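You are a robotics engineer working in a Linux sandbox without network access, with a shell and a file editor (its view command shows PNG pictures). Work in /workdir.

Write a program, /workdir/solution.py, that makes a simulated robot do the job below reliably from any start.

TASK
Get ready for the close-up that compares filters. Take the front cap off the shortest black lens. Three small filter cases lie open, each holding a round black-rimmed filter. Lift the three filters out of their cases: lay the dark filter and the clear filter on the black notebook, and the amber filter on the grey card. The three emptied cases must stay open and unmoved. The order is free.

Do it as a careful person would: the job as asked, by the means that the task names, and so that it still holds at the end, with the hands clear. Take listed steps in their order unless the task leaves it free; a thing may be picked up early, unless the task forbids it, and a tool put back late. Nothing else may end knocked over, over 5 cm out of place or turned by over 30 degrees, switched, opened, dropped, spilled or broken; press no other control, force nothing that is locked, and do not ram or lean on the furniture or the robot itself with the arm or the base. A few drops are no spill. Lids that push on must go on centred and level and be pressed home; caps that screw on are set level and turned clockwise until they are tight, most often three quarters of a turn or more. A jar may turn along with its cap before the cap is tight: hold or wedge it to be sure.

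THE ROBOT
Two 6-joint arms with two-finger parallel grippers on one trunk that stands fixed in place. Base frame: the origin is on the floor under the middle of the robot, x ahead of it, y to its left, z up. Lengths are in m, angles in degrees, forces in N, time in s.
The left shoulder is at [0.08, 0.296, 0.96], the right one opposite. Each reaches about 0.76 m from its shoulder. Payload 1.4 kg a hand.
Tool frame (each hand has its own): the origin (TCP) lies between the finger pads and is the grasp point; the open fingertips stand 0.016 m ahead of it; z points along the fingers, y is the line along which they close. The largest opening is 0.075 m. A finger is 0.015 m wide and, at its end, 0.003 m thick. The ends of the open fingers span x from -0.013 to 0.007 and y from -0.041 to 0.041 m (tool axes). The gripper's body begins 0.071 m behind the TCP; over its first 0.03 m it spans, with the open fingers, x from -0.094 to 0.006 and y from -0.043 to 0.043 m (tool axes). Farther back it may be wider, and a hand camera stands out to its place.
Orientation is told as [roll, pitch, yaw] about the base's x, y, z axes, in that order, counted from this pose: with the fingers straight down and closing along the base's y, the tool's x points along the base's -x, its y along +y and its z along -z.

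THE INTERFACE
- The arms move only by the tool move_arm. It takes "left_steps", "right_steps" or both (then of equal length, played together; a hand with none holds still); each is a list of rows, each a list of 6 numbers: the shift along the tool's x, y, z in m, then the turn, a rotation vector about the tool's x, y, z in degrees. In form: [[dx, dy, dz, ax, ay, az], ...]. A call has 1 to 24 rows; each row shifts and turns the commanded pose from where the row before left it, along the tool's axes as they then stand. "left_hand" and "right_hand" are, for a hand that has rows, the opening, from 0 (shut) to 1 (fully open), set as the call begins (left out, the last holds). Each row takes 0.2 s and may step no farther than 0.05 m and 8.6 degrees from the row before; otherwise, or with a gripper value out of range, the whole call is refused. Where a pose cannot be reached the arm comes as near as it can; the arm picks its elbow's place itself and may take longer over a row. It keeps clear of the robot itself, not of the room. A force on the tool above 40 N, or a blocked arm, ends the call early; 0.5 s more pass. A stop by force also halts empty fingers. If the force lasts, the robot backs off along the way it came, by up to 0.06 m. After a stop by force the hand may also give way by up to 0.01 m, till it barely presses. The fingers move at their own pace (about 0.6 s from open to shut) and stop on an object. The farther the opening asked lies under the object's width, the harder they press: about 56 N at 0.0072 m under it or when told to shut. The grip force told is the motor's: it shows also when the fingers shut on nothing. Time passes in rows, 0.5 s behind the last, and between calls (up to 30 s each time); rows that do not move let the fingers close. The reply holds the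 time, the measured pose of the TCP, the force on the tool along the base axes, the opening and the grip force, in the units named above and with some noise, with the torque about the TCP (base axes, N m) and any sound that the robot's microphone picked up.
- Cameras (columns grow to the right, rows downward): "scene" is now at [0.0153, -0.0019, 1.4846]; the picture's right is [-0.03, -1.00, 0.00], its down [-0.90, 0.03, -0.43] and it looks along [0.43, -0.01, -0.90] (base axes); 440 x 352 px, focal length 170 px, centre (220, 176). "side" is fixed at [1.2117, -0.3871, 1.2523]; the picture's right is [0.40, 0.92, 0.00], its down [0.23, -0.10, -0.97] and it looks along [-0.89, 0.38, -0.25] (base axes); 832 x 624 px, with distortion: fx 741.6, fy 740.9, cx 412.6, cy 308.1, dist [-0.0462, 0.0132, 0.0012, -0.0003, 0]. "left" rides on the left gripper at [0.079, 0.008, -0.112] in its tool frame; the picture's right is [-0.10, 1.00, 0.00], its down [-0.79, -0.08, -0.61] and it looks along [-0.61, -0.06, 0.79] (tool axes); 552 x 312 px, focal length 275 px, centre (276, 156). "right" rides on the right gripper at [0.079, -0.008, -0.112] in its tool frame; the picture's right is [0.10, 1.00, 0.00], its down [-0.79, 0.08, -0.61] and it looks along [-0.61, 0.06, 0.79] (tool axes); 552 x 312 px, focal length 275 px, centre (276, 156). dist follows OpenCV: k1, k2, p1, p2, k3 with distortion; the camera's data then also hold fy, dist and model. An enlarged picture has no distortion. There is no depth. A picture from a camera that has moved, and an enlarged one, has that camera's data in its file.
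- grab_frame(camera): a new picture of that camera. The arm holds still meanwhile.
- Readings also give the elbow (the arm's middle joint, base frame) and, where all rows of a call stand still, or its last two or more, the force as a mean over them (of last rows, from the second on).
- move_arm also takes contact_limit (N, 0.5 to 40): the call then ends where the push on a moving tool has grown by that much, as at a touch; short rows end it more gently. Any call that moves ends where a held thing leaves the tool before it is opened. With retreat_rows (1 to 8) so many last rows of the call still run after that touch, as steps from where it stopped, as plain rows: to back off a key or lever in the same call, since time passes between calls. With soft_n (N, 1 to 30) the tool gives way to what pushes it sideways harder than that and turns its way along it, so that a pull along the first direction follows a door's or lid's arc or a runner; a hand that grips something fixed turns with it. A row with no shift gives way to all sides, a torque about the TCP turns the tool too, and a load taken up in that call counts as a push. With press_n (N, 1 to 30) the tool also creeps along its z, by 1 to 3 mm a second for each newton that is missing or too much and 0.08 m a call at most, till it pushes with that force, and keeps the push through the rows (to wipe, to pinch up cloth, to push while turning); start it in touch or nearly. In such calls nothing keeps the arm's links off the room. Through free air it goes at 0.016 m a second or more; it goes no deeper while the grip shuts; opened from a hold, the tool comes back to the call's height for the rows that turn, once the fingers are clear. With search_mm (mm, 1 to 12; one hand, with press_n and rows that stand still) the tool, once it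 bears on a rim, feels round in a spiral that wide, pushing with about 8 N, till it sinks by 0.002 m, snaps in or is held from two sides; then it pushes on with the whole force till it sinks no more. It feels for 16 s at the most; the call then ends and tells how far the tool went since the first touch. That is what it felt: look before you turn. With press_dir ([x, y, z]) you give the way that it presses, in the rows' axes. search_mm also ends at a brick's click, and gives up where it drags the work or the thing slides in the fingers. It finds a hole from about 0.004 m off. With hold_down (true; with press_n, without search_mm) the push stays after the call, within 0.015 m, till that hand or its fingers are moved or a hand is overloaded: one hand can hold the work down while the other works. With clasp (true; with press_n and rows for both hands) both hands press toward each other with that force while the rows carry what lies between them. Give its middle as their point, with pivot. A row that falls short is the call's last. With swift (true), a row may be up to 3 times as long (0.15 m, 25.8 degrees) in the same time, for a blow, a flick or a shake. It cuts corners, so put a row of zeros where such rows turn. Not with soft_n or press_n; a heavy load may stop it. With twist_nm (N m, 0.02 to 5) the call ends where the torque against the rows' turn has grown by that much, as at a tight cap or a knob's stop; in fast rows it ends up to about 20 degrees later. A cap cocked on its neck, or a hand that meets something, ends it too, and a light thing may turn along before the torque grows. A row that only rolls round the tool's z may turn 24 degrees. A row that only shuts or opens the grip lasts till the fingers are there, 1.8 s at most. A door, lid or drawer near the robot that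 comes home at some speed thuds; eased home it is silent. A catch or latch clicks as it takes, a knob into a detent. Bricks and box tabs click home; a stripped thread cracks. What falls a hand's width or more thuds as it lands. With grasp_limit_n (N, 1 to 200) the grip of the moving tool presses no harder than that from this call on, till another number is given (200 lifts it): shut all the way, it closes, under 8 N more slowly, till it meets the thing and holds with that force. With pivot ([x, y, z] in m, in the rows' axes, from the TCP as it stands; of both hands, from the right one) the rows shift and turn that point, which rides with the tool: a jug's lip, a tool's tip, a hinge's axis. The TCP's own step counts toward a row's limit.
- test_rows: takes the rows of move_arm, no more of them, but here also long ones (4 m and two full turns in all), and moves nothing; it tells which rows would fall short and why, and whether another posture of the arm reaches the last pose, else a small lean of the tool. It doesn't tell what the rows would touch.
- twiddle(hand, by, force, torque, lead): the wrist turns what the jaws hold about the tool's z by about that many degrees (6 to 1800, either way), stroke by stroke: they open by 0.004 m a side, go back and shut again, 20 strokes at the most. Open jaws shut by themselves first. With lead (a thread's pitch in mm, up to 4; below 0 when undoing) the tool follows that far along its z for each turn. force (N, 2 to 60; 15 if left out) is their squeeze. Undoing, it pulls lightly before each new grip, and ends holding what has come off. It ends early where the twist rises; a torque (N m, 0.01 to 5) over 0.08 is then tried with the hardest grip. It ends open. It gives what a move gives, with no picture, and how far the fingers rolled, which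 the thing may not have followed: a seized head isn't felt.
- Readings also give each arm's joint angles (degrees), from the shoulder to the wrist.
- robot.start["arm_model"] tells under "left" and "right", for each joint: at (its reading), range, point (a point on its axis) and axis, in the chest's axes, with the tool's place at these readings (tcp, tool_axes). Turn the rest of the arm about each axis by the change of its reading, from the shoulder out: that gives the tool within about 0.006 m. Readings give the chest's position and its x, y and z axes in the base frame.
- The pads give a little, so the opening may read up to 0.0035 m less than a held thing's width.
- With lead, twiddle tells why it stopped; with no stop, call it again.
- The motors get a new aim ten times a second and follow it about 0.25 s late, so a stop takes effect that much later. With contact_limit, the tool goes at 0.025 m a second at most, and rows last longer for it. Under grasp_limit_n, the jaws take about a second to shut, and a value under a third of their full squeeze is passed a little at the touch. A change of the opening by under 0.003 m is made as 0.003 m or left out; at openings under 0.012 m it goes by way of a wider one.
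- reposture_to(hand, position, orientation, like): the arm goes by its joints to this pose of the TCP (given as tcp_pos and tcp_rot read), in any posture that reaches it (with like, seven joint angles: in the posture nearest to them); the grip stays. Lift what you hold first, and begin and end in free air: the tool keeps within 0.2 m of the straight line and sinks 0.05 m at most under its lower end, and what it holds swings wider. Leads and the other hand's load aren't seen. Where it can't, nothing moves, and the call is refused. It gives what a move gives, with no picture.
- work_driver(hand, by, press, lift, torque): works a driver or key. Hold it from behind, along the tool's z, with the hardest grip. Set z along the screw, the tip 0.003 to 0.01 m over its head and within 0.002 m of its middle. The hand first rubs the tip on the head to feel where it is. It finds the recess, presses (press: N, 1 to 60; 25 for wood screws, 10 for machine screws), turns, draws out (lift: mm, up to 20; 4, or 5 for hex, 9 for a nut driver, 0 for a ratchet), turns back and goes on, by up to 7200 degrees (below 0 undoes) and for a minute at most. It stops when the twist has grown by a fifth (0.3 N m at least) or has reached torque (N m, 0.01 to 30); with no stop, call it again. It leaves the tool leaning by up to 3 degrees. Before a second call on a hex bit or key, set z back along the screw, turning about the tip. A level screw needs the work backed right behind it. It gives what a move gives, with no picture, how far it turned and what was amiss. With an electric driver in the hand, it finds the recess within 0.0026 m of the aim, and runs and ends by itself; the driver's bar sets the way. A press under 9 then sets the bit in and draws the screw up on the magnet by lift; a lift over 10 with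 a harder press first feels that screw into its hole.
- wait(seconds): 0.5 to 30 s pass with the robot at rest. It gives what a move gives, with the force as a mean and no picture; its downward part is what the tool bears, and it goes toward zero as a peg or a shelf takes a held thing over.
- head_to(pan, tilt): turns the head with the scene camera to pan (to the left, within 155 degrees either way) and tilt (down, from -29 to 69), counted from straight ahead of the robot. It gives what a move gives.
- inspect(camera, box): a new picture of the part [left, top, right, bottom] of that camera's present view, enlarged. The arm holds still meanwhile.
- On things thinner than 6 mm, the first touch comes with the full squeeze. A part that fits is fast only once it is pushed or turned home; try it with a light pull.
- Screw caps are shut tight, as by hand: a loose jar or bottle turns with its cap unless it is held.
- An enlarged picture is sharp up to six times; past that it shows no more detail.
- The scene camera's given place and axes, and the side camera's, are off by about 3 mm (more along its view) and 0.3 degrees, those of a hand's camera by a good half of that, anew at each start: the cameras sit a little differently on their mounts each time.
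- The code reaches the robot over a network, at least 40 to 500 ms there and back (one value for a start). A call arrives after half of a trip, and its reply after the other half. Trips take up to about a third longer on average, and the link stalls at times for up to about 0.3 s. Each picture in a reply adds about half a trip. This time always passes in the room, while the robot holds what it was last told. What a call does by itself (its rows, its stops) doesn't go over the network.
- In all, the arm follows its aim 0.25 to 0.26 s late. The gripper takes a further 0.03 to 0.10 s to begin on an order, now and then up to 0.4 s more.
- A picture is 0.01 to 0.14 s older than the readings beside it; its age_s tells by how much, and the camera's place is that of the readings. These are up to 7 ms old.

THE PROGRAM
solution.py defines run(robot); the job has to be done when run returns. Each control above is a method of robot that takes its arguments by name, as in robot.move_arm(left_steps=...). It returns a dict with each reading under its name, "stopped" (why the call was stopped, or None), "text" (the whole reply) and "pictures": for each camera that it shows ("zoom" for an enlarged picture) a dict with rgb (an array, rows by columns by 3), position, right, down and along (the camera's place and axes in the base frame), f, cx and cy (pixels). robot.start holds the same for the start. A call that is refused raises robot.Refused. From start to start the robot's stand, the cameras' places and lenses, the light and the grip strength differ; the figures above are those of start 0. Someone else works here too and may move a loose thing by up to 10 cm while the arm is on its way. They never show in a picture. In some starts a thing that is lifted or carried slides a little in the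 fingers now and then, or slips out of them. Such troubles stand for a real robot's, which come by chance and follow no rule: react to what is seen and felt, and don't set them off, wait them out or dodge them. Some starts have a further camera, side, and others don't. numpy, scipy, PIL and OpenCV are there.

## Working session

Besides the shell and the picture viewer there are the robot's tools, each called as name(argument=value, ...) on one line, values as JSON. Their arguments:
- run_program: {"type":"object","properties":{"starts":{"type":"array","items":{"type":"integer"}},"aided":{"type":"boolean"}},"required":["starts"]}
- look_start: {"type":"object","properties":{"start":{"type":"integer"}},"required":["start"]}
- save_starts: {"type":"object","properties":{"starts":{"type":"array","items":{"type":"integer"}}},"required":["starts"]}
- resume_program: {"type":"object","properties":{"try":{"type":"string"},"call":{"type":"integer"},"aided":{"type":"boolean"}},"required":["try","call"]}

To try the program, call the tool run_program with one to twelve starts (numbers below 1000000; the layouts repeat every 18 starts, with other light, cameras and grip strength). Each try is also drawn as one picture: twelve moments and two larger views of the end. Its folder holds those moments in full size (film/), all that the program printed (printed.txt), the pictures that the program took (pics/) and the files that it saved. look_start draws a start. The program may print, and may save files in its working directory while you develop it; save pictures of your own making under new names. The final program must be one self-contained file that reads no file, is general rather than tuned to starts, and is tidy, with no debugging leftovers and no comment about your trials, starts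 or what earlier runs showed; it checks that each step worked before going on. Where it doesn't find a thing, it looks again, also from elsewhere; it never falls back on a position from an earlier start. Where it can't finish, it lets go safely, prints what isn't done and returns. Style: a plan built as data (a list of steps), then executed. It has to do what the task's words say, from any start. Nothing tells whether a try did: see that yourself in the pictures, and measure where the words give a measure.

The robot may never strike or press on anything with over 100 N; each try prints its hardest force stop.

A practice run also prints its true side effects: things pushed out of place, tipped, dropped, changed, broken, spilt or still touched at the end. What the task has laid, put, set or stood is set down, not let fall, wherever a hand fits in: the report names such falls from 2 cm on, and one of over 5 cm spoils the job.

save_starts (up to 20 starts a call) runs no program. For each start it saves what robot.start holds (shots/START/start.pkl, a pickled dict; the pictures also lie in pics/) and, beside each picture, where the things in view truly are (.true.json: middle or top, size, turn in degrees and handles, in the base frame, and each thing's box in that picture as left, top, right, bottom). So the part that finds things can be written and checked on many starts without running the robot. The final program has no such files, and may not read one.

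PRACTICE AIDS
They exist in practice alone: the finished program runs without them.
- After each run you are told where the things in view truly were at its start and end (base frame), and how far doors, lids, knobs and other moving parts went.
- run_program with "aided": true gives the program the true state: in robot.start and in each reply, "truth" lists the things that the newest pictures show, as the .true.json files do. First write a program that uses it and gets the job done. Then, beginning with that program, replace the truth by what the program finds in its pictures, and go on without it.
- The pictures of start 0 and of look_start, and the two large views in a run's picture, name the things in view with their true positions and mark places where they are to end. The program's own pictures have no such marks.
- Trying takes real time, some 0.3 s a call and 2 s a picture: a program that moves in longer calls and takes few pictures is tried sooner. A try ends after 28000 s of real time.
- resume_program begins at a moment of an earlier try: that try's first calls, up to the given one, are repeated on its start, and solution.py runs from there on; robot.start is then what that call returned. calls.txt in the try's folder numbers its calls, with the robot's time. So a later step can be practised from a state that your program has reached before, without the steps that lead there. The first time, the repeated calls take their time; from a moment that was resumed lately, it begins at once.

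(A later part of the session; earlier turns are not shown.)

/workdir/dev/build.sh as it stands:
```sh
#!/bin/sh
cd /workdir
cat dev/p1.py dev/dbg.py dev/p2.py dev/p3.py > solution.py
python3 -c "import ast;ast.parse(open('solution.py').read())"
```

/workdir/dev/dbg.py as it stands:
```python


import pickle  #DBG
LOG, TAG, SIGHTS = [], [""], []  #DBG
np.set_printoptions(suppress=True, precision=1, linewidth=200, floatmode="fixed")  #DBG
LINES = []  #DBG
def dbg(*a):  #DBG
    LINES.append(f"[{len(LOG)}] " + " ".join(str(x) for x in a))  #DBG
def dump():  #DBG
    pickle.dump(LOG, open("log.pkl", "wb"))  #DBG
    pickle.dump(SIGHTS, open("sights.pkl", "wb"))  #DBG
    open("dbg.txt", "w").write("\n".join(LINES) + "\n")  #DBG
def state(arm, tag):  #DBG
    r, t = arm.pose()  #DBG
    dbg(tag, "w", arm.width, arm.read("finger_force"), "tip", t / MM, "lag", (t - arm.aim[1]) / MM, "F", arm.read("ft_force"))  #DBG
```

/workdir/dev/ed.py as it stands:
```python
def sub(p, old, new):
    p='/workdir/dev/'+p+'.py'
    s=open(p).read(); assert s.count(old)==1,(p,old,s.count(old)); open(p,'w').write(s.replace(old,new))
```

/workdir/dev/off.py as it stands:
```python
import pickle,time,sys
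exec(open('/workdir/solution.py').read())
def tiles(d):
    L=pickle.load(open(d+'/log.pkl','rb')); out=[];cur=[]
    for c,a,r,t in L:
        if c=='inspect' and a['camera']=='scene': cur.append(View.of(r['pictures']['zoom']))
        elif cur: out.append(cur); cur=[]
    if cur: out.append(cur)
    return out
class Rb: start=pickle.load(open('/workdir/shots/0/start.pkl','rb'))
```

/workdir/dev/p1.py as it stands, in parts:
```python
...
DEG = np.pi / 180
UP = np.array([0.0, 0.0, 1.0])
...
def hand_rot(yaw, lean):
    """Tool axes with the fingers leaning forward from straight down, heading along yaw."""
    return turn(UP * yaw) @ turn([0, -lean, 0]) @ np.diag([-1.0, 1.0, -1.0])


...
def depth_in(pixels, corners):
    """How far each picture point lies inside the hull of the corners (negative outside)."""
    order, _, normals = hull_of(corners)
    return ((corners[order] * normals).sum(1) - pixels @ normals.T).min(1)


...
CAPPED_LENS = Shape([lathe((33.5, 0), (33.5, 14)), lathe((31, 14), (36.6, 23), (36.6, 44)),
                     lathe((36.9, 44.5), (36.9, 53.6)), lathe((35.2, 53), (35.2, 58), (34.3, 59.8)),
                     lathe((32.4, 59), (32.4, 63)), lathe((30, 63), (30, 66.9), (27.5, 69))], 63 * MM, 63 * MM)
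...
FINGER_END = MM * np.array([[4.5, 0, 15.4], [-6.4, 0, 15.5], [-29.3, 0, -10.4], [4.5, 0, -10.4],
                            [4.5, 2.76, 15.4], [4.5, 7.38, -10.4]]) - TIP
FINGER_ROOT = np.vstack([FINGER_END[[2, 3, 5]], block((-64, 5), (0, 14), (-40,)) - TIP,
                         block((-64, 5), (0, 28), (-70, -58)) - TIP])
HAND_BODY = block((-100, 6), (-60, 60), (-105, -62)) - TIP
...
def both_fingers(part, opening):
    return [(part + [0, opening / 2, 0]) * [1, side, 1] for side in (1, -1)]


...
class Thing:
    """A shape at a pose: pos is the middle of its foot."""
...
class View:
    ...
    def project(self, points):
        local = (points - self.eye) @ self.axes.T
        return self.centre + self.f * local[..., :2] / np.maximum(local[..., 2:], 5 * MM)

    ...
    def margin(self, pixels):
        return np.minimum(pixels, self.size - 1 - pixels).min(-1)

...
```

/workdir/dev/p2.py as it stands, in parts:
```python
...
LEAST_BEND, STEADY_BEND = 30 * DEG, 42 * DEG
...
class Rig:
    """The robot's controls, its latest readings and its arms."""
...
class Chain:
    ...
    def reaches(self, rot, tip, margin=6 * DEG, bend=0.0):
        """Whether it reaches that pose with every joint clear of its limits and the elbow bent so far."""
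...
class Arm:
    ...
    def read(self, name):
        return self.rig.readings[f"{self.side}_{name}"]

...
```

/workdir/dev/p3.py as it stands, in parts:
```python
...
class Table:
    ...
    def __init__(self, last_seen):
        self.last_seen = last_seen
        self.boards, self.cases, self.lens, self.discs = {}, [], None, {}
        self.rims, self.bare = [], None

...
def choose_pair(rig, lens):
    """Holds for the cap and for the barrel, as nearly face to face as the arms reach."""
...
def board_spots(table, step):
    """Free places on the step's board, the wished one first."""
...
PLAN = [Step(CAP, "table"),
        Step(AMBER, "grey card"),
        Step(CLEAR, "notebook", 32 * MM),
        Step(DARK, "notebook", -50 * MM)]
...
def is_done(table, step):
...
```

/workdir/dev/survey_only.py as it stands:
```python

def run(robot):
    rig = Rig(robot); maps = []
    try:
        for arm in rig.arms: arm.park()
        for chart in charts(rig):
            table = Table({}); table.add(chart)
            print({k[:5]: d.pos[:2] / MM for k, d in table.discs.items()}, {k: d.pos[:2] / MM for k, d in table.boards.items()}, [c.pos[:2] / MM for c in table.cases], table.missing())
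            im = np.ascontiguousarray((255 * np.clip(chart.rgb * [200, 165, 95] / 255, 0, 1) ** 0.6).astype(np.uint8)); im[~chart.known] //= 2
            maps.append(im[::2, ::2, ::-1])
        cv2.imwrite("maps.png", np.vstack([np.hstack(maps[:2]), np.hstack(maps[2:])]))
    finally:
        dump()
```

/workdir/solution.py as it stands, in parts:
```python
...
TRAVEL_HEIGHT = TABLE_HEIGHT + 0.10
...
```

View /tmp/m.png

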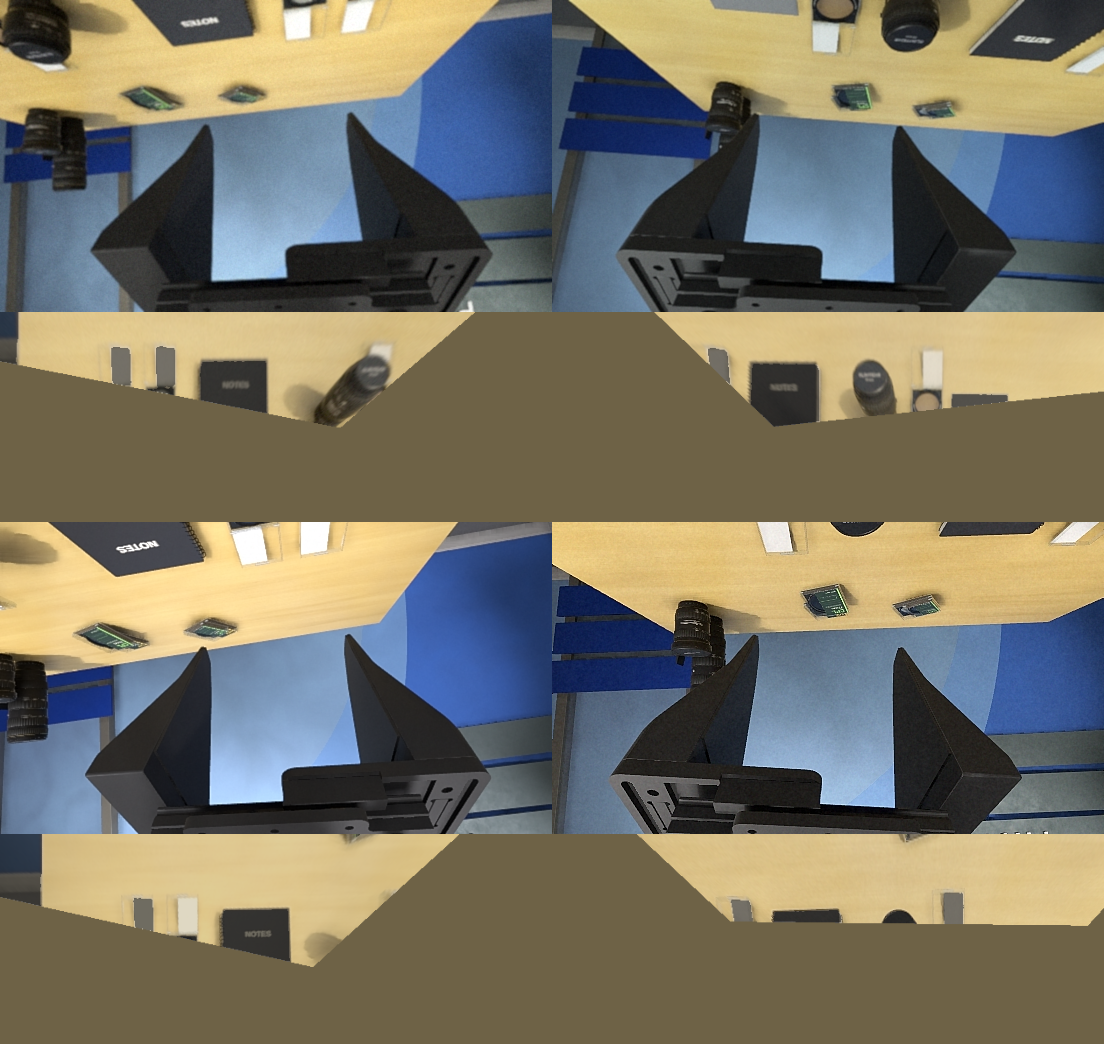

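```bash
cd /workdir; cat > /tmp/v.py <<'E'
exec(open('/workdir/dev/off.py').read())
rig=Rig(Rb); arm=rig.arms[0]
g=np.array([[x,y,.9] for x in np.arange(.40,.66,.01) for y in np.arange(-.05,.45,.01)]); res=[]
for x in (.24,.28,.32,.36,.40):
  for z in (1.0,1.03,1.06,1.09,1.12):
    for lean in (0,8,12,16,20,24,28):
      for yaw in (0,):
        R=hand_rot(yaw*DEG,lean*DEG); t=np.array([x,.22,z])
        if not arm.chain.reaches(R,t,10*DEG,LEAST_BEND): continue
        p=arm.camera.project((g-t)@R); ok=arm.camera.margin(p)>8
        for s in both_fingers(FINGER_END,.075)+both_fingers(FINGER_ROOT,.075)+[HAND_BODY]: ok&=depth_in(p,arm.camera.project(s))<-5
        res.append((round(ok.mean(),2),x,z,lean,yaw))
for r in sorted(res)[::-1][:12]: print(r)
E
python /tmp/v.py
```

```text
(np.float64(0.94), 0.32, 1.09, 28, 0)
(np.float64(0.93), 0.32, 1.06, 28, 0)
(np.float64(0.91), 0.36, 1.03, 28, 0)
(np.float64(0.9), 0.36, 1.06, 24, 0)
(np.float64(0.89), 0.36, 1.06, 28, 0)
(np.float64(0.89), 0.32, 1.06, 24, 0)
(np.float64(0.89), 0.28, 1.06, 28, 0)
(np.float64(0.88), 0.36, 1.03, 24, 0)
(np.float64(0.88), 0.32, 1.03, 28, 0)
(np.float64(0.87), 0.36, 1.0, 28, 0)
(np.float64(0.84), 0.4, 1.0, 28, 0)
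(np.float64(0.84), 0.36, 1.03, 20, 0)
```

```bash
cd /workdir/dev; python - <<'E'
from ed import sub
sub('p3','''hand_rot(0, 33 * DEG), np.array([0.35, arm.sign * 0.22, TRAVEL_HEIGHT + 0.14])''','''hand_rot(0, 22 * DEG), np.array([0.33, arm.sign * 0.22, TRAVEL_HEIGHT + 0.05])''')
E
./build.sh; cat survey_only.py >> ../solution.py
```

```text
(no output)
```

run_program(starts=[4])

```text
start 4: the program ran to its end; ended at 41 s after 22 calls; force stops 0; side effects: none; picture: runs/033_start4/film.png
truly, at the start (base frame, m): standard prime lens middle [0.48, -0.17, 0.936], turned -90.0 degrees; 58mm neutral density filter middle [0.511, 0.31, 0.907], turned 115.0 degrees; notebook middle [0.49, 0.05, 0.906], turned -90.0 degrees; 58mm UV filter middle [0.51, 0.21, 0.907], turned 55.0 degrees; 58mm warming filter middle [0.51, -0.27, 0.907], turned 115.0 degrees; plastic grey card middle [0.49, -0.39, 0.901], turned -90.0 degrees; standard prime rear cap middle [0.48, -0.17, 0.907], turned -90.0 degrees; standard lens focus ring middle [0.48, -0.17, 0.949], turned to 0.0 degrees (shut 0.0, open 110.0); 58mm UV filter case middle [0.51, 0.21, 0.904], turned 90.0 degrees; standard prime front cap middle [0.48, -0.17, 0.965], turned -90.0 degrees; 58mm warming filter case middle [0.51, -0.27, 0.904], turned 90.0 degrees; 58mm neutral density filter case middle [0.51, 0.31, 0.904], turned 90.0 degrees; 58mm UV filter case lid middle [0.589, 0.21, 0.905], turned to 175.0 degrees (shut 0.0, open 175.0); 58mm neutral density filter case lid middle [0.589, 0.31, 0.905], turned to 175.0 degrees (shut 0.0, open 175.0); 58mm warming filter case lid middle [0.589, -0.27, 0.905], turned to 175.0 degrees (shut 0.0, open 175.0)
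truly, at the end (base frame, m): standard prime lens middle [0.48, -0.17, 0.936], turned -90.0 degrees; 58mm neutral density filter middle [0.511, 0.31, 0.907], turned 115.0 degrees; notebook middle [0.49, 0.05, 0.906], turned -90.0 degrees; 58mm UV filter middle [0.51, 0.21, 0.907], turned 55.0 degrees; 58mm warming filter middle [0.51, -0.27, 0.907], turned 115.0 degrees; plastic grey card middle [0.49, -0.39, 0.901], turned -90.0 degrees; 58mm neutral density filter case middle [0.51, 0.31, 0.904], turned 90.0 degrees; 58mm warming filter case middle [0.51, -0.27, 0.904], turned 90.0 degrees; 58mm neutral density filter case lid middle [0.589, 0.31, 0.905], turned to 175.0 degrees (shut 0.0, open 175.0); 58mm UV filter case middle [0.51, 0.21, 0.904], turned 90.0 degrees; standard prime front cap middle [0.48, -0.17, 0.965], turned -90.0 degrees; standard lens focus ring middle [0.48, -0.17, 0.949], turned to 0.0 degrees (shut 0.0, open 110.0); 58mm warming filter case lid middle [0.589, -0.27, 0.905], turned to 175.0 degrees (shut 0.0, open 175.0); standard prime rear cap middle [0.48, -0.17, 0.907], turned -90.0 degrees
truly, parts that move: standard lens focus ring turns from 0 (shut) to 110 (open) degrees: 0 at the start, 0 to 0 on the way, 0 at the end; 58mm UV filter case lid turns from 0 (shut) to 175 (open) degrees: 175 at the start, 175 to 175 on the way, 175 at the end; 58mm neutral density filter case lid turns from 0 (shut) to 175 (open) degrees: 175 at the start, 175 to 175 on the way, 175 at the end; 58mm warming filter case lid turns from 0 (shut) to 175 (open) degrees: 175 at the start, 175 to 175 on the way, 175 at the end
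{'dark ': array([507.4, 308.5]), 'clear': array([507.6, 209.4]), 'amber': array([ 510.1, -270.5]), 'front': array([ 481.1, -170.5])} {'notebook': array([491.9,  46.5]), 'grey card': array([ 490.2, -390.3])} [array([ 510.1, -270.5]), array([507.6, 209.4]), array([507.4, 308.5])] []
{'dark ': array([508.1, 309.1]), 'clear': array([508.6, 209.4]), 'amber': array([ 511.2, -270.4]), 'front': array([ 482.0, -170.4])} {'notebook': array([491.7,  46.6]), 'grey card': array([ 493.2, -390.3])} [array([ 511.2, -270.4]), array([508.6, 209.4]), array([508.1, 309.1])] []
{'clear': array([509.3, 212.0])} {} [array([509.3, 212.0])] ['notebook', 'grey card', 'dark filter', 'amber filter', 'a case', 'the lens']
{'amber': array([ 509.8, -273.5]), 'front': array([ 484.5, -175.8])} {} [array([ 509.8, -273.5])] ['notebook', 'grey card', 'dark filter', 'clear filter', 'a case']
```

```bash
cd /workdir; dev/build.sh; cat runs/033_start4/printed.txt; grep align runs/033_start4/dbg.txt
```

```text
{'dark ': array([507.4, 308.5]), 'clear': array([507.6, 209.4]), 'amber': array([ 510.1, -270.5]), 'front': array([ 481.1, -170.5])} {'notebook': array([491.9,  46.5]), 'grey card': array([ 490.2, -390.3])} [array([ 510.1, -270.5]), array([507.6, 209.4]), array([507.4, 308.5])] []
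{'dark ': array([508.1, 309.1]), 'clear': array([508.6, 209.4]), 'amber': array([ 511.2, -270.4]), 'front': array([ 482.0, -170.4])} {'notebook': array([491.7,  46.6]), 'grey card': array([ 493.2, -390.3])} [array([ 511.2, -270.4]), array([508.6, 209.4]), array([508.1, 309.1])] []
{'clear': array([509.3, 212.0])} {} [array([509.3, 212.0])] ['notebook', 'grey card', 'dark filter', 'amber filter', 'a case', 'the lens']
{'amber': array([ 509.8, -273.5]), 'front': array([ 484.5, -175.8])} {} [array([ 509.8, -273.5])] ['notebook', 'grey card', 'dark filter', 'clear filter', 'a case']
[18]   align [-4.3  1.0  1.6] 0.68
[22]   align [-4.3  2.0  4.3] 0.74
```

View /workdir/runs/033_start4/maps.png

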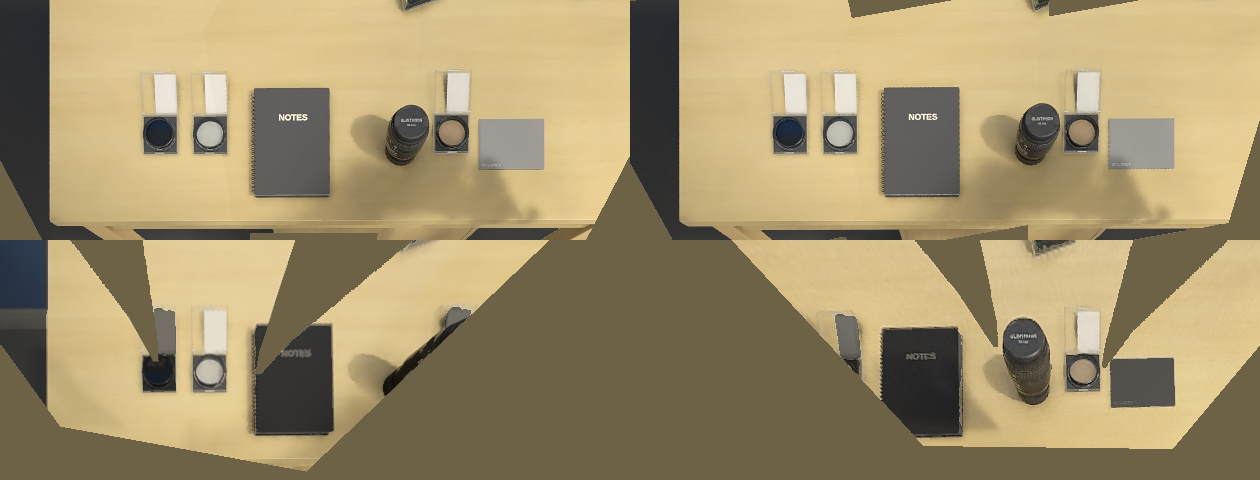

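```bash
cd /workdir/dev; python - <<'E'
from ed import sub
sub('p1','''    Only the wood and what it encloses counts as known; the rest is floor or out of view.
''','''    Unless its extent is given, the table is the wood and what that encloses. The rest is not known.
''')
sub('p1','def __init__(self, views, height, hidden=()):','def __init__(self, views, height, hidden=(), extent=None):')
sub('p1','''        _, regions = cv2.connectedComponents(np.pad(np.uint8(~self.wood | (best <= 0)), 1, constant_values=1))
        self.known = (best > 0) & (regions != regions[0, 0])[1:-1, 1:-1]
''','''        if extent is None:
            _, regions = cv2.connectedComponents(np.pad(np.uint8(~self.wood | (best <= 0)), 1, constant_values=1))
            extent = (regions != regions[0, 0])[1:-1, 1:-1]
        self.known = extent & (best > 0)
''')
sub('p3','''[view.project(solid) for solid in fingers])''','''[view.project(solid) for solid in fingers], chart.known)''')
sub('p3','''arm.tilt, arm.offset = hold.tilt, hold.offset''','''arm.tilt, arm.offset = hold.tilt, hold.offset * UP''')
sub('p3','''def is_done(table, step):
    if not''','''def is_in_place(table, step):
    if not''')
sub('p3','''def work(rig):''','''def is_done(table, step):
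    """Whether the disc is in its place and leaves room for those that are still to join it."""
    return is_in_place(table, step) and all(is_in_place(table, other) or board_spots(table, other)
                                            for other in PLAN if other.onto == step.onto)


def work(rig):''')
sub('p3','''        if not is_done(table, step):
            print(f"Not done''','''        if not is_in_place(table, step):
            print(f"Not done''')
E
./build.sh; cd ..; cat > /tmp/p.py <<'E'
exec(open('/workdir/dev/off.py').read())
rig=Rig(Rb)
for x in np.arange(.64,.37,-.03):
    s=f'{x:.2f} '
    for y in np.arange(-0.0,-0.30,-.03):
        LINES.clear()
        try: c,b=choose_pair(rig,Thing(CAPPED_LENS,np.array([x,y,.9]))); s+=f' {c.arm.side[0]}{abs(c.heading)/DEG:2.0f}+{abs(b.heading)/DEG:2.0f}'
        except Trouble: s+=' ('+str(max(abs(a-b) for a,b in eval(LINES[-1][9:]))).rjust(4)+')'
    print(s)
E
python /tmp/p.py
```

```text
0.64  (  99) ( 108) ( 111) ( 108) (  69) (  69) (  66) (  63) (  63) (  60)
0.61  ( 132) ( 135) ( 135) ( 132) ( 126) ( 114) (  72) (  69) (  66) (  63)
0.58  l69+81 r72+81 r75+78 r75+78 r75+72 r75+66 ( 126) (  72) (  69) (  66)
0.55  l81+84 r81+87 r84+84 r84+84 r81+84 r78+78 r75+72 ( 132) (  72) (  69)
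0.52  l90+90 r90+90 r87+90 r87+90 r84+90 r81+87 r78+81 r75+75 ( 135) (  72)
0.49  l90+90 r90+90 r90+90 r90+90 r87+90 r84+90 r81+90 r78+84 r72+78 ( 129)
0.46  l90+90 r90+90 r90+90 r90+90 r90+90 r87+90 r81+90 r78+90 r75+87 r69+78
0.43  l90+90 r90+90 r90+90 r90+90 r90+90 r87+90 r84+90 r78+90 r75+90 r69+87
0.40  l90+90 r90+90 r90+90 r90+90 r90+90 r90+90 r84+90 r78+90 r75+90 r69+90
0.37  l90+90 r90+90 r90+90 r90+90 r90+90 r90+90 r84+90 r78+90 r72+90 r66+90
```

run_program(starts=[13,14,15,16,17,20,21,22])

```text
start 13: the program ran to its end; ended at 269 s after 189 calls; force stops 0; side effects: none; picture: runs/034_start13/film.png
truly, at the start (base frame, m): standard prime lens middle [0.48, -0.17, 0.936], turned -90.0 degrees; 58mm neutral density filter middle [0.511, 0.31, 0.907], turned 115.0 degrees; notebook middle [0.49, 0.05, 0.906], turned -90.0 degrees; 58mm UV filter middle [0.51, 0.21, 0.907], turned 55.0 degrees; 58mm warming filter middle [0.51, -0.27, 0.907], turned 115.0 degrees; plastic grey card middle [0.49, -0.39, 0.901], turned -90.0 degrees; standard prime rear cap middle [0.48, -0.17, 0.907], turned -90.0 degrees; standard lens focus ring middle [0.48, -0.17, 0.949], turned to 0.0 degrees (shut 0.0, open 110.0); standard prime front cap middle [0.48, -0.17, 0.965], turned -90.0 degrees; 58mm warming filter case middle [0.51, -0.27, 0.904], turned 90.0 degrees; 58mm UV filter case middle [0.51, 0.21, 0.904], turned 90.0 degrees; 58mm neutral density filter case middle [0.51, 0.31, 0.904], turned 90.0 degrees; 58mm warming filter case lid middle [0.589, -0.27, 0.905], turned to 175.0 degrees (shut 0.0, open 175.0); 58mm UV filter case lid middle [0.589, 0.21, 0.905], turned to 175.0 degrees (shut 0.0, open 175.0); 58mm neutral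 density filter case lid middle [0.589, 0.31, 0.905], turned to 175.0 degrees (shut 0.0, open 175.0)
truly, at the end (base frame, m): standard prime lens middle [0.482, -0.17, 0.936], turned -90.0 degrees; 58mm neutral density filter middle [0.45, 0.062, 0.916], turned 36.0 degrees; notebook middle [0.49, 0.05, 0.906], turned -90.0 degrees; 58mm UV filter middle [0.521, 0.054, 0.916], turned 72.0 degrees; 58mm warming filter middle [0.49, -0.384, 0.905], turned 150.0 degrees; plastic grey card middle [0.49, -0.39, 0.901], turned -90.0 degrees; 58mm neutral density filter case middle [0.509, 0.311, 0.904], turned 90.0 degrees; 58mm warming filter case middle [0.509, -0.27, 0.904], turned 90.0 degrees; 58mm neutral density filter case lid middle [0.588, 0.311, 0.905], turned to 175.0 degrees (shut 0.0, open 175.0); 58mm UV filter case middle [0.509, 0.21, 0.904], turned 90.0 degrees; standard lens focus ring middle [0.482, -0.17, 0.949], turned to 0.0 degrees (shut 0.0, open 110.0); 58mm warming filter case lid middle [0.588, -0.271, 0.905], turned to 175.0 degrees (shut 0.0, open 175.0); standard prime rear cap middle [0.482, -0.17, 0.907], turned -90.0 degrees; standard prime front cap middle [0.413, -0.115, 0.904], turned -160.0 degrees
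truly, parts that move: standard lens focus ring turns from 0 (shut) to 110 (open) degrees: 0 at the start, 0 to 0 on the way, 0 at the end; 58mm warming filter case lid turns from 0 (shut) to 175 (open) degrees: 175 at the start, 175 to 175 on the way, 175 at the end; 58mm UV filter case lid turns from 0 (shut) to 175 (open) degrees: 175 at the start, 175 to 175 on the way, 175 at the end; 58mm neutral density filter case lid turns from 0 (shut) to 175 (open) degrees: 175 at the start, 175 to 175 on the way, 175 at the end; 77mm polarizing filter case lid turns from 0 (shut) to 175 (open) degrees: -0 at the start, -0 to -0 on the way, -0 at the end; 77mm polarizer ring turns from 0 (shut) to 360 (open) degrees: -0 at the start, -0 to -0 on the way, -0 at the end; standard prime focus switch slides from 0 (shut) to 4 (open) mm: 0 at the start, 0 to 0 on the way, 0 at the end; 58mm polarizing filter case lid turns from 0 (shut) to 175 (open) degrees: -0 at the start, -0 to -0 on the way, -0 at the end

start 14: the program ran to its end; ended at 373 s after 241 calls; force stops 0; side effects: none; picture: runs/034_start14/film.png
truly, at the start (base frame, m): standard prime lens middle [0.53, -0.12, 0.936], turned -90.0 degrees; 58mm neutral density filter middle [0.561, 0.36, 0.907], turned 115.0 degrees; notebook middle [0.54, 0.1, 0.906], turned -90.0 degrees; 58mm UV filter middle [0.56, 0.26, 0.907], turned 55.0 degrees; 58mm warming filter middle [0.56, -0.22, 0.907], turned 115.0 degrees; plastic grey card middle [0.54, -0.34, 0.901], turned -90.0 degrees; 58mm UV filter case middle [0.56, 0.26, 0.904], turned 90.0 degrees; 58mm neutral density filter case middle [0.56, 0.36, 0.904], turned 90.0 degrees; 58mm warming filter case middle [0.56, -0.22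, 0.904], turned 90.0 degrees; standard prime rear cap middle [0.53, -0.12, 0.907], turned -90.0 degrees; standard lens focus ring middle [0.53, -0.12, 0.949], turned to 0.0 degrees (shut 0.0, open 110.0); standard prime front cap middle [0.53, -0.12, 0.965], turned -90.0 degrees; 58mm UV filter case lid middle [0.639, 0.26, 0.905], turned to 175.0 degrees (shut 0.0, open 175.0); 58mm neutral density filter case lid middle [0.639, 0.36, 0.905], turned to 175.0 degrees (shut 0.0, open 175.0); 58mm warming filter case lid middle [0.639, -0.22, 0.905], turned to 175.0 degrees (shut 0.0, open 175.0)
truly, at the end (base frame, m): standard prime lens middle [0.529, -0.119, 0.936], turned -90.0 degrees; 58mm neutral density filter middle [0.487, 0.103, 0.916], turned 61.0 degrees; notebook middle [0.54, 0.1, 0.906], turned -90.0 degrees; 58mm UV filter middle [0.571, 0.105, 0.916], turned 71.0 degrees; 58mm warming filter middle [0.536, -0.328, 0.905], turned 67.0 degrees; plastic grey card middle [0.541, -0.34, 0.901], turned -90.0 degrees; 58mm neutral density filter case middle [0.56, 0.361, 0.904], turned 90.0 degrees; 58mm UV filter case middle [0.557, 0.263, 0.904], turned 83.0 degrees; 58mm warming filter case middle [0.56, -0.219, 0.904], turned 90.0 degrees; 58mm neutral density filter case lid middle [0.639, 0.361, 0.905], turned to 175.0 degrees (shut 0.0, open 175.0)
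truly, parts that move: standard lens focus ring turns from 0 (shut) to 110 (open) degrees: 0 at the start, 0 to 0 on the way, 0 at the end; 58mm UV filter case lid turns from 0 (shut) to 175 (open) degrees: 175 at the start, 175 to 175 on the way, 175 at the end; 58mm neutral density filter case lid turns from 0 (shut) to 175 (open) degrees: 175 at the start, 175 to 175 on the way, 175 at the end; 58mm warming filter case lid turns from 0 (shut) to 175 (open) degrees: 175 at the start, 175 to 175 on the way, 175 at the end; 77mm polarizing filter case lid turns from 0 (shut) to 175 (open) degrees: -0 at the start, -0 to -0 on the way, -0 at the end; 77mm polarizer ring turns from 0 (shut) to 360 (open) degrees: -0 at the start, -0 to -0 on the way, -0 at the end; standard prime focus switch slides from 0 (shut) to 4 (open) mm: 0 at the start, 0 to 0 on the way, 0 at the end; 58mm polarizing filter case lid turns from 0 (shut) to 175 (open) degrees: -0 at the start, -0 to -0 on the way, -0 at the end
dark filter: the left arm stopped: stopped in row 15 (left hand): the held thing left the tool; the commanded pose is now the measured one

start 15: the program ran to its end; ended at 296 s after 182 calls; force stops 0; side effects: none; picture: runs/034_start15/film.png
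truly, at the start (base frame, m): standard prime lens middle [0.48, -0.17, 0.936], turned -90.0 degrees; 58mm neutral density filter middle [0.511, 0.31, 0.907], turned 115.0 degrees; notebook middle [0.49, 0.05, 0.906], turned -90.0 degrees; 58mm UV filter middle [0.51, 0.21, 0.907], turned 55.0 degrees; 58mm warming filter middle [0.51, -0.27, 0.907], turned 115.0 degrees; plastic grey card middle [0.49, -0.39, 0.901], turned -90.0 degrees; standard prime rear cap middle [0.48, -0.17, 0.907], turned -90.0 degrees; standard lens focus ring middle [0.48, -0.17, 0.949], turned to 0.0 degrees (shut 0.0, open 110.0); 58mm warming filter case middle [0.51, -0.27, 0.904], turned 90.0 degrees; standard prime front cap middle [0.48, -0.17, 0.965], turned -90.0 degrees; 58mm UV filter case middle [0.51, 0.21, 0.904], turned 90.0 degrees; 58mm neutral density filter case middle [0.51, 0.31, 0.904], turned 90.0 degrees; 58mm warming filter case lid middle [0.589, -0.27, 0.905], turned to 175.0 degrees (shut 0.0, open 175.0); 58mm UV filter case lid middle [0.589, 0.21, 0.905], turned to 175.0 degrees (shut 0.0, open 175.0); 58mm neutral density filter case lid middle [0.589, 0.31, 0.905], turned to 175.0 degrees (shut 0.0, open 175.0)
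truly, at the end (base frame, m): standard prime lens middle [0.479, -0.17, 0.936], turned -90.0 degrees; 58mm neutral density filter middle [0.446, 0.053, 0.916], turned 36.0 degrees; notebook middle [0.49, 0.05, 0.906], turned -90.0 degrees; 58mm UV filter middle [0.521, 0.051, 0.916], turned 72.0 degrees; 58mm warming filter middle [0.492, -0.385, 0.905], turned 149.0 degrees; plastic grey card middle [0.49, -0.39, 0.901], turned -90.0 degrees; 58mm neutral density filter case middle [0.51, 0.311, 0.904], turned 90.0 degrees; standard prime front cap middle [0.422, -0.225, 0.904], turned -158.0 degrees; 58mm warming filter case middle [0.51, -0.27, 0.904], turned 90.0 degrees; 58mm neutral density filter case lid middle [0.589, 0.31, 0.905], turned to 175.0 degrees (shut 0.0, open 175.0); 58mm UV filter case middle [0.509, 0.21, 0.904], turned 90.0 degrees; standard lens focus ring middle [0.479, -0.17, 0.949], turned to 2.6 degrees (shut 0.0, open 110.0); standard prime rear cap middle [0.479, -0.17, 0.907], turned -90.0 degrees; 58mm warming filter case lid middle [0.589, -0.27, 0.905], turned to 175.0 degrees (shut 0.0, open 175.0)
truly, parts that move: standard lens focus ring turns from 0 (shut) to 110 (open) degrees: 0 at the start, 0 to 2.8 on the way, 2.6 at the end; 58mm warming filter case lid turns from 0 (shut) to 175 (open) degrees: 175 at the start, 175 to 175 on the way, 175 at the end; 58mm UV filter case lid turns from 0 (shut) to 175 (open) degrees: 175 at the start, 175 to 175 on the way, 175 at the end; 58mm neutral density filter case lid turns from 0 (shut) to 175 (open) degrees: 175 at the start, 175 to 175 on the way, 175 at the end; 77mm polarizing filter case lid turns from 0 (shut) to 175 (open) degrees: -0 at the start, -0 to -0 on the way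, -0 at the end; 77mm polarizer ring turns from 0 (shut) to 360 (open) degrees: -0 at the start, -0 to -0 on the way, -0 at the end; standard prime focus switch slides from 0 (shut) to 4 (open) mm: 0 at the start, 0 to 0 on the way, 0 at the end; 58mm polarizing filter case lid turns from 0 (shut) to 175 (open) degrees: -0 at the start, -0 to -0 on the way, -0 at the end

start 16: the program ran to its end; ended at 453 s after 281 calls; force stops 0; side effects: none; picture: runs/034_start16/film.png
truly, at the start (base frame, m): standard prime lens middle [0.53, -0.12, 0.936], turned -90.0 degrees; 58mm neutral density filter middle [0.561, 0.36, 0.907], turned 115.0 degrees; notebook middle [0.54, 0.1, 0.906], turned -90.0 degrees; 58mm UV filter middle [0.56, 0.26, 0.907], turned 55.0 degrees; 58mm warming filter middle [0.56, -0.22, 0.907], turned 115.0 degrees; plastic grey card middle [0.54, -0.34, 0.901], turned -90.0 degrees; 58mm UV filter case middle [0.56, 0.26, 0.904], turned 90.0 degrees; 58mm neutral density filter case middle [0.56, 0.36, 0.904], turned 90.0 degrees; 58mm warming filter case middle [0.56, -0.22, 0.904], turned 90.0 degrees; standard prime rear cap middle [0.53, -0.12, 0.907], turned -90.0 degrees; standard lens focus ring middle [0.53, -0.12, 0.949], turned to 0.0 degrees (shut 0.0, open 110.0); standard prime front cap middle [0.53, -0.12, 0.965], turned -90.0 degrees; 58mm UV filter case lid middle [0.639, 0.26, 0.905], turned to 175.0 degrees (shut 0.0, open 175.0); 58mm neutral density filter case lid middle [0.639, 0.36, 0.905], turned to 175.0 degrees (shut 0.0, open 175.0); 58mm warming filter case lid middle [0.639, -0.22, 0.905], turned to 175.0 degrees (shut 0.0, open 175.0)
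truly, at the end (base frame, m): standard prime lens middle [0.534, -0.118, 0.936], turned -92.0 degrees; 58mm neutral density filter middle [0.495, 0.1, 0.916], turned 44.0 degrees; notebook middle [0.54, 0.1, 0.906], turned -90.0 degrees; 58mm UV filter middle [0.572, 0.094, 0.916], turned 82.0 degrees; 58mm warming filter middle [0.538, -0.326, 0.905], turned 65.0 degrees; plastic grey card middle [0.54, -0.34, 0.901], turned -90.0 degrees; 58mm neutral density filter case middle [0.56, 0.361, 0.904], turned 89.0 degrees; 58mm UV filter case middle [0.561, 0.26, 0.904], turned 90.0 degrees; 58mm neutral density filter case lid middle [0.639, 0.36, 0.905], turned to 175.0 degrees (shut 0.0, open 175.0); 58mm warming filter case middle [0.557, -0.217, 0.904], turned 88.0 degrees
truly, parts that move: standard lens focus ring turns from 0 (shut) to 110 (open) degrees: 0 at the start, 0 to 0.1 on the way, 0.1 at the end; 58mm UV filter case lid turns from 0 (shut) to 175 (open) degrees: 175 at the start, 175 to 175 on the way, 175 at the end; 58mm neutral density filter case lid turns from 0 (shut) to 175 (open) degrees: 175 at the start, 175 to 175 on the way, 175 at the end; 58mm warming filter case lid turns from 0 (shut) to 175 (open) degrees: 175 at the start, 175 to 175 on the way, 175 at the end; 77mm polarizing filter case lid turns from 0 (shut) to 175 (open) degrees: -0 at the start, -0 to -0 on the way, -0 at the end; 77mm polarizer ring turns from 0 (shut) to 360 (open) degrees: -0 at the start, -0 to -0 on the way, -0 at the end; standard prime focus switch slides from 0 (shut) to 4 (open) mm: 0 at the start, 0 to 0 on the way, 0 at the end; 58mm polarizing filter case lid turns from 0 (shut) to 175 (open) degrees: -0 at the start, -0 to -0 on the way, -0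 at the end
front cap: the right arm stopped: stopped in row 5 (right hand): the held thing left the tool; the commanded pose is now the measured one
front cap: the fingers do not close on its rim
amber filter: the right arm stopped: stopped in row 12 (right hand): the held thing left the tool; the commanded pose is now the measured one

start 17: the program ran to its end; ended at 284 s after 194 calls; force stops 0; side effects: none; picture: runs/034_start17/film.png
truly, at the start (base frame, m): standard prime lens middle [0.53, -0.12, 0.936], turned -90.0 degrees; 58mm neutral density filter middle [0.561, 0.36, 0.907], turned 115.0 degrees; notebook middle [0.54, 0.1, 0.906], turned -90.0 degrees; 58mm UV filter middle [0.56, 0.26, 0.907], turned 55.0 degrees; 58mm warming filter middle [0.56, -0.22, 0.907], turned 115.0 degrees; plastic grey card middle [0.54, -0.34, 0.901], turned -90.0 degrees; 58mm UV filter case middle [0.56, 0.26, 0.904], turned 90.0 degrees; 58mm neutral density filter case middle [0.56, 0.36, 0.904], turned 90.0 degrees; 58mm warming filter case middle [0.56, -0.22, 0.904], turned 90.0 degrees; standard prime focus switch middle [0.535, -0.158, 0.931], slid to 0.0 (shut 0.0, open 0.004); standard prime rear cap middle [0.53, -0.12, 0.907], turned -90.0 degrees; standard lens focus ring middle [0.53, -0.12, 0.949], turned to 0.0 degrees (shut 0.0, open 110.0); standard prime front cap middle [0.53, -0.12, 0.965], turned -90.0 degrees; 58mm UV filter case lid middle [0.639, 0.26, 0.905], turned to 175.0 degrees (shut 0.0, open 175.0); 58mm neutral density filter case lid middle [0.639, 0.36, 0.905], turned to 175.0 degrees (shut 0.0, open 175.0); 58mm warming filter case lid middle [0.639, -0.22, 0.905], turned to 175.0 degrees (shut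 0.0, open 175.0)
truly, at the end (base frame, m): standard prime lens middle [0.53, -0.121, 0.936], turned -90.0 degrees; 58mm neutral density filter middle [0.507, 0.105, 0.916], turned 48.0 degrees; notebook middle [0.54, 0.1, 0.906], turned -90.0 degrees; 58mm UV filter middle [0.577, 0.1, 0.916], turned 78.0 degrees; 58mm warming filter middle [0.547, -0.336, 0.905], turned 67.0 degrees; plastic grey card middle [0.542, -0.34, 0.901], turned -90.0 degrees; 58mm neutral density filter case middle [0.561, 0.36, 0.904], turned 90.0 degrees; 58mm UV filter case middle [0.56, 0.26, 0.904], turned 90.0 degrees; standard prime front cap middle [0.465, -0.175, 0.904], turned -157.0 degrees; 58mm neutral density filter case lid middle [0.64, 0.36, 0.905], turned to 175.0 degrees (shut 0.0, open 175.0); 58mm warming filter case middle [0.56, -0.22, 0.904], turned 90.0 degrees
truly, parts that move: standard prime focus switch slides from 0 (shut) to 4 (open) mm: 0 at the start, 0 to 0 on the way, 0 at the end; standard lens focus ring turns from 0 (shut) to 110 (open) degrees: 0 at the start, 0 to 0.1 on the way, 0.1 at the end; 58mm UV filter case lid turns from 0 (shut) to 175 (open) degrees: 175 at the start, 175 to 175 on the way, 175 at the end; 58mm neutral density filter case lid turns from 0 (shut) to 175 (open) degrees: 175 at the start, 175 to 175 on the way, 175 at the end; 58mm warming filter case lid turns from 0 (shut) to 175 (open) degrees: 175 at the start, 175 to 175 on the way, 175 at the end; 77mm polarizing filter case lid turns from 0 (shut) to 175 (open) degrees: -0 at the start, -0 to -0 on the way, -0 at the end; 77mm polarizer ring turns from 0 (shut) to 360 (open) degrees: -0 at the start, -0 to -0 on the way, -0 at the end; wide lens focus ring turns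 from 0 (shut) to 110 (open) degrees: 0 at the start, 0 to 0 on the way, 0 at the end

start 20: the program ran to its end; ended at 268 s after 207 calls; force stops 0; side effects: none; picture: runs/034_start20/film.png
truly, at the start (base frame, m): standard prime lens middle [0.53, -0.12, 0.936], turned -90.0 degrees; 58mm neutral density filter middle [0.561, 0.36, 0.907], turned 115.0 degrees; notebook middle [0.54, 0.1, 0.906], turned -90.0 degrees; 58mm UV filter middle [0.56, 0.26, 0.907], turned 55.0 degrees; 58mm warming filter middle [0.56, -0.22, 0.907], turned 115.0 degrees; plastic grey card middle [0.54, -0.34, 0.901], turned -90.0 degrees; 58mm UV filter case middle [0.56, 0.26, 0.904], turned 90.0 degrees; 58mm neutral density filter case middle [0.56, 0.36, 0.904], turned 90.0 degrees; 58mm warming filter case middle [0.56, -0.22, 0.904], turned 90.0 degrees; standard prime rear cap middle [0.53, -0.12, 0.907], turned -90.0 degrees; standard lens focus ring middle [0.53, -0.12, 0.949], turned to 0.0 degrees (shut 0.0, open 110.0); standard prime front cap middle [0.53, -0.12, 0.965], turned -90.0 degrees; 58mm UV filter case lid middle [0.639, 0.26, 0.905], turned to 175.0 degrees (shut 0.0, open 175.0); 58mm neutral density filter case lid middle [0.639, 0.36, 0.905], turned to 175.0 degrees (shut 0.0, open 175.0); 58mm warming filter case lid middle [0.639, -0.22, 0.905], turned to 175.0 degrees (shut 0.0, open 175.0)
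truly, at the end (base frame, m): standard prime lens middle [0.531, -0.121, 0.936], turned -90.0 degrees; 58mm neutral density filter middle [0.5, 0.112, 0.916], turned 49.0 degrees; notebook middle [0.54, 0.1, 0.906], turned -90.0 degrees; 58mm UV filter middle [0.576, 0.104, 0.916], turned 78.0 degrees; 58mm warming filter middle [0.55, -0.335, 0.905], turned 66.0 degrees; plastic grey card middle [0.543, -0.34, 0.901], turned -90.0 degrees; 58mm neutral density filter case middle [0.561, 0.36, 0.904], turned 90.0 degrees; 58mm UV filter case middle [0.56, 0.26, 0.904], turned 89.0 degrees; 58mm neutral density filter case lid middle [0.64, 0.359, 0.905], turned to 175.0 degrees (shut 0.0, open 175.0)
truly, parts that move: standard lens focus ring turns from 0 (shut) to 110 (open) degrees: 0 at the start, 0 to 0.3 on the way, 0.1 at the end; 58mm UV filter case lid turns from 0 (shut) to 175 (open) degrees: 175 at the start, 175 to 175 on the way, 175 at the end; 58mm neutral density filter case lid turns from 0 (shut) to 175 (open) degrees: 175 at the start, 175 to 175 on the way, 175 at the end; 58mm warming filter case lid turns from 0 (shut) to 175 (open) degrees: 175 at the start, 175 to 175 on the way, 175 at the end; 77mm polarizing filter case lid turns from 0 (shut) to 175 (open) degrees: -0 at the start, -0 to -0 on the way, -0 at the end; 77mm polarizer ring turns from 0 (shut) to 360 (open) degrees: -0 at the start, -0 to -0 on the way, -0 at the end; standard prime focus switch slides from 0 (shut) to 4 (open) mm: 0 at the start, 0 to 0 on the way, 0 at the end; wide lens focus ring turns from 0 (shut) to 110 (open) degrees: 0 at the start, 0 to 0 on the way, 0 at the end

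start 21: the program ran to its end; ended at 295 s after 199 calls; force stops 0; side effects: none; picture: runs/034_start21/film.png
truly, at the start (base frame, m): standard prime lens middle [0.48, -0.12, 0.936], turned -90.0 degrees; 58mm neutral density filter middle [0.511, 0.36, 0.907], turned 115.0 degrees; notebook middle [0.49, 0.1, 0.906], turned -90.0 degrees; 58mm UV filter middle [0.51, 0.26, 0.907], turned 55.0 degrees; 58mm warming filter middle [0.51, -0.22, 0.907], turned 115.0 degrees; plastic grey card middle [0.49, -0.34, 0.901], turned -90.0 degrees; 58mm UV filter case middle [0.51, 0.26, 0.904], turned 90.0 degrees; 58mm warming filter case middle [0.51, -0.22, 0.904], turned 90.0 degrees; standard prime rear cap middle [0.48, -0.12, 0.907], turned -90.0 degrees; standard lens focus ring middle [0.48, -0.12, 0.949], turned to 0.0 degrees (shut 0.0, open 110.0); standard prime front cap middle [0.48, -0.12, 0.965], turned -90.0 degrees; 58mm neutral density filter case middle [0.51, 0.36, 0.904], turned 90.0 degrees; 58mm UV filter case lid middle [0.589, 0.26, 0.905], turned to 175.0 degrees (shut 0.0, open 175.0); 58mm warming filter case lid middle [0.589, -0.22, 0.905], turned to 175.0 degrees (shut 0.0, open 175.0); 58mm neutral density filter case lid middle [0.589, 0.36, 0.905], turned to 175.0 degrees (shut 0.0, open 175.0)
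truly, at the end (base frame, m): standard prime lens middle [0.48, -0.121, 0.936], turned -92.0 degrees; 58mm neutral density filter middle [0.446, 0.101, 0.916], turned 40.0 degrees; notebook middle [0.49, 0.1, 0.906], turned -90.0 degrees; 58mm UV filter middle [0.525, 0.099, 0.916], turned 76.0 degrees; 58mm warming filter middle [0.493, -0.342, 0.905], turned 155.0 degrees; plastic grey card middle [0.49, -0.34, 0.901], turned -90.0 degrees; 58mm neutral density filter case middle [0.511, 0.36, 0.904], turned 90.0 degrees; 58mm UV filter case middle [0.511, 0.261, 0.904], turned 90.0 degrees; 58mm neutral density filter case lid middle [0.59, 0.36, 0.905], turned to 175.0 degrees (shut 0.0, open 175.0); 58mm warming filter case middle [0.509, -0.22, 0.904], turned 90.0 degrees; 58mm UV filter case lid middle [0.59, 0.26, 0.905], turned to 175.0 degrees (shut 0.0, open 175.0)
truly, parts that move: standard lens focus ring turns from 0 (shut) to 110 (open) degrees: 0 at the start, 0 to 0 on the way, -0 at the end; 58mm UV filter case lid turns from 0 (shut) to 175 (open) degrees: 175 at the start, 175 to 175 on the way, 175 at the end; 58mm warming filter case lid turns from 0 (shut) to 175 (open) degrees: 175 at the start, 175 to 175 on the way, 175 at the end; 58mm neutral density filter case lid turns from 0 (shut) to 175 (open) degrees: 175 at the start, 175 to 175 on the way, 175 at the end; 77mm polarizing filter case lid turns from 0 (shut) to 175 (open) degrees: -0 at the start, -0 to -0 on the way, -0 at the end; 77mm polarizer ring turns from 0 (shut) to 360 (open) degrees: -0 at the start, -0 to -0 on the way, -0 at the end; standard prime focus switch slides from 0 (shut) to 4 (open) mm: 0 at the start, 0 to 0 on the way, 0 at the end; wide lens focus ring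 turns from 0 (shut) to 110 (open) degrees: 0 at the start, 0 to 0 on the way, 0 at the end

start 22: the program ran to its end; ended at 347 s after 259 calls; force stops 0; side effects: none; picture: runs/034_start22/film.png
truly, at the start (base frame, m): standard prime lens middle [0.48, -0.17, 0.936], turned -90.0 degrees; 58mm neutral density filter middle [0.511, 0.31, 0.907], turned 115.0 degrees; notebook middle [0.49, 0.05, 0.906], turned -90.0 degrees; 58mm UV filter middle [0.51, 0.21, 0.907], turned 55.0 degrees; 58mm warming filter middle [0.51, -0.27, 0.907], turned 115.0 degrees; plastic grey card middle [0.49, -0.39, 0.901], turned -90.0 degrees; standard prime focus switch middle [0.485, -0.208, 0.931], slid to 0.0 (shut 0.0, open 0.004); standard prime rear cap middle [0.48, -0.17, 0.907], turned -90.0 degrees; standard lens focus ring middle [0.48, -0.17, 0.949], turned to 0.0 degrees (shut 0.0, open 110.0); 58mm UV filter case middle [0.51, 0.21, 0.904], turned 90.0 degrees; standard prime front cap middle [0.48, -0.17, 0.965], turned -90.0 degrees; 58mm warming filter case middle [0.51, -0.27, 0.904], turned 90.0 degrees; 58mm neutral density filter case middle [0.51, 0.31, 0.904], turned 90.0 degrees; 58mm UV filter case lid middle [0.589, 0.21, 0.905], turned to 175.0 degrees (shut 0.0, open 175.0); 58mm warming filter case lid middle [0.589, -0.27, 0.905], turned to 175.0 degrees (shut 0.0, open 175.0); 58mm neutral density filter case lid middle [0.589, 0.31, 0.905], turned to 175.0 degrees (shut 0.0, open 175.0)
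truly, at the end (base frame, m): standard prime lens middle [0.48, -0.17, 0.936], turned -91.0 degrees; 58mm neutral density filter middle [0.451, 0.047, 0.916], turned 62.0 degrees; notebook middle [0.49, 0.05, 0.906], turned -90.0 degrees; 58mm UV filter middle [0.523, 0.049, 0.916], turned 73.0 degrees; 58mm warming filter middle [0.489, -0.392, 0.905], turned 150.0 degrees; plastic grey card middle [0.49, -0.39, 0.901], turned -90.0 degrees; 58mm neutral density filter case middle [0.514, 0.315, 0.904], turned 91.0 degrees; 58mm warming filter case middle [0.51, -0.27, 0.904], turned 90.0 degrees; standard prime focus switch middle [0.485, -0.207, 0.931], slid to 0.0 (shut 0.0, open 0.004); 58mm neutral density filter case lid middle [0.593, 0.317, 0.905], turned to 175.0 degrees (shut 0.0, open 175.0); 58mm UV filter case middle [0.51, 0.211, 0.904], turned 90.0 degrees; standard lens focus ring middle [0.48, -0.17, 0.949], turned to 0.4 degrees (shut 0.0, open 110.0); 58mm warming filter case lid middle [0.589, -0.27, 0.905], turned to 175.0 degrees (shut 0.0, open 175.0); standard prime rear cap middle [0.48, -0.17, 0.907], turned -91.0 degrees
truly, parts that move: standard prime focus switch slides from 0 (shut) to 4 (open) mm: 0 at the start, 0 to 0 on the way, 0 at the end; standard lens focus ring turns from 0 (shut) to 110 (open) degrees: 0 at the start, 0 to 0.4 on the way, 0.4 at the end; 58mm UV filter case lid turns from 0 (shut) to 175 (open) degrees: 175 at the start, 175 to 175 on the way, 175 at the end; 58mm warming filter case lid turns from 0 (shut) to 175 (open) degrees: 175 at the start, 175 to 175 on the way, 175 at the end; 58mm neutral density filter case lid turns from 0 (shut) to 175 (open) degrees: 175 at the start, 175 to 175 on the way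, 175 at the end; 77mm polarizing filter case lid turns from 0 (shut) to 175 (open) degrees: -0 at the start, -0 to -0 on the way, -0 at the end; 77mm polarizer ring turns from 0 (shut) to 360 (open) degrees: -0 at the start, -0 to -0 on the way, -0 at the end; wide lens focus ring turns from 0 (shut) to 110 (open) degrees: 0 at the start, 0 to 0 on the way, 0 at the end
dark filter: the left arm stopped: stopped in row 14 (left hand): the held thing left the tool; the commanded pose is now the measured one
```

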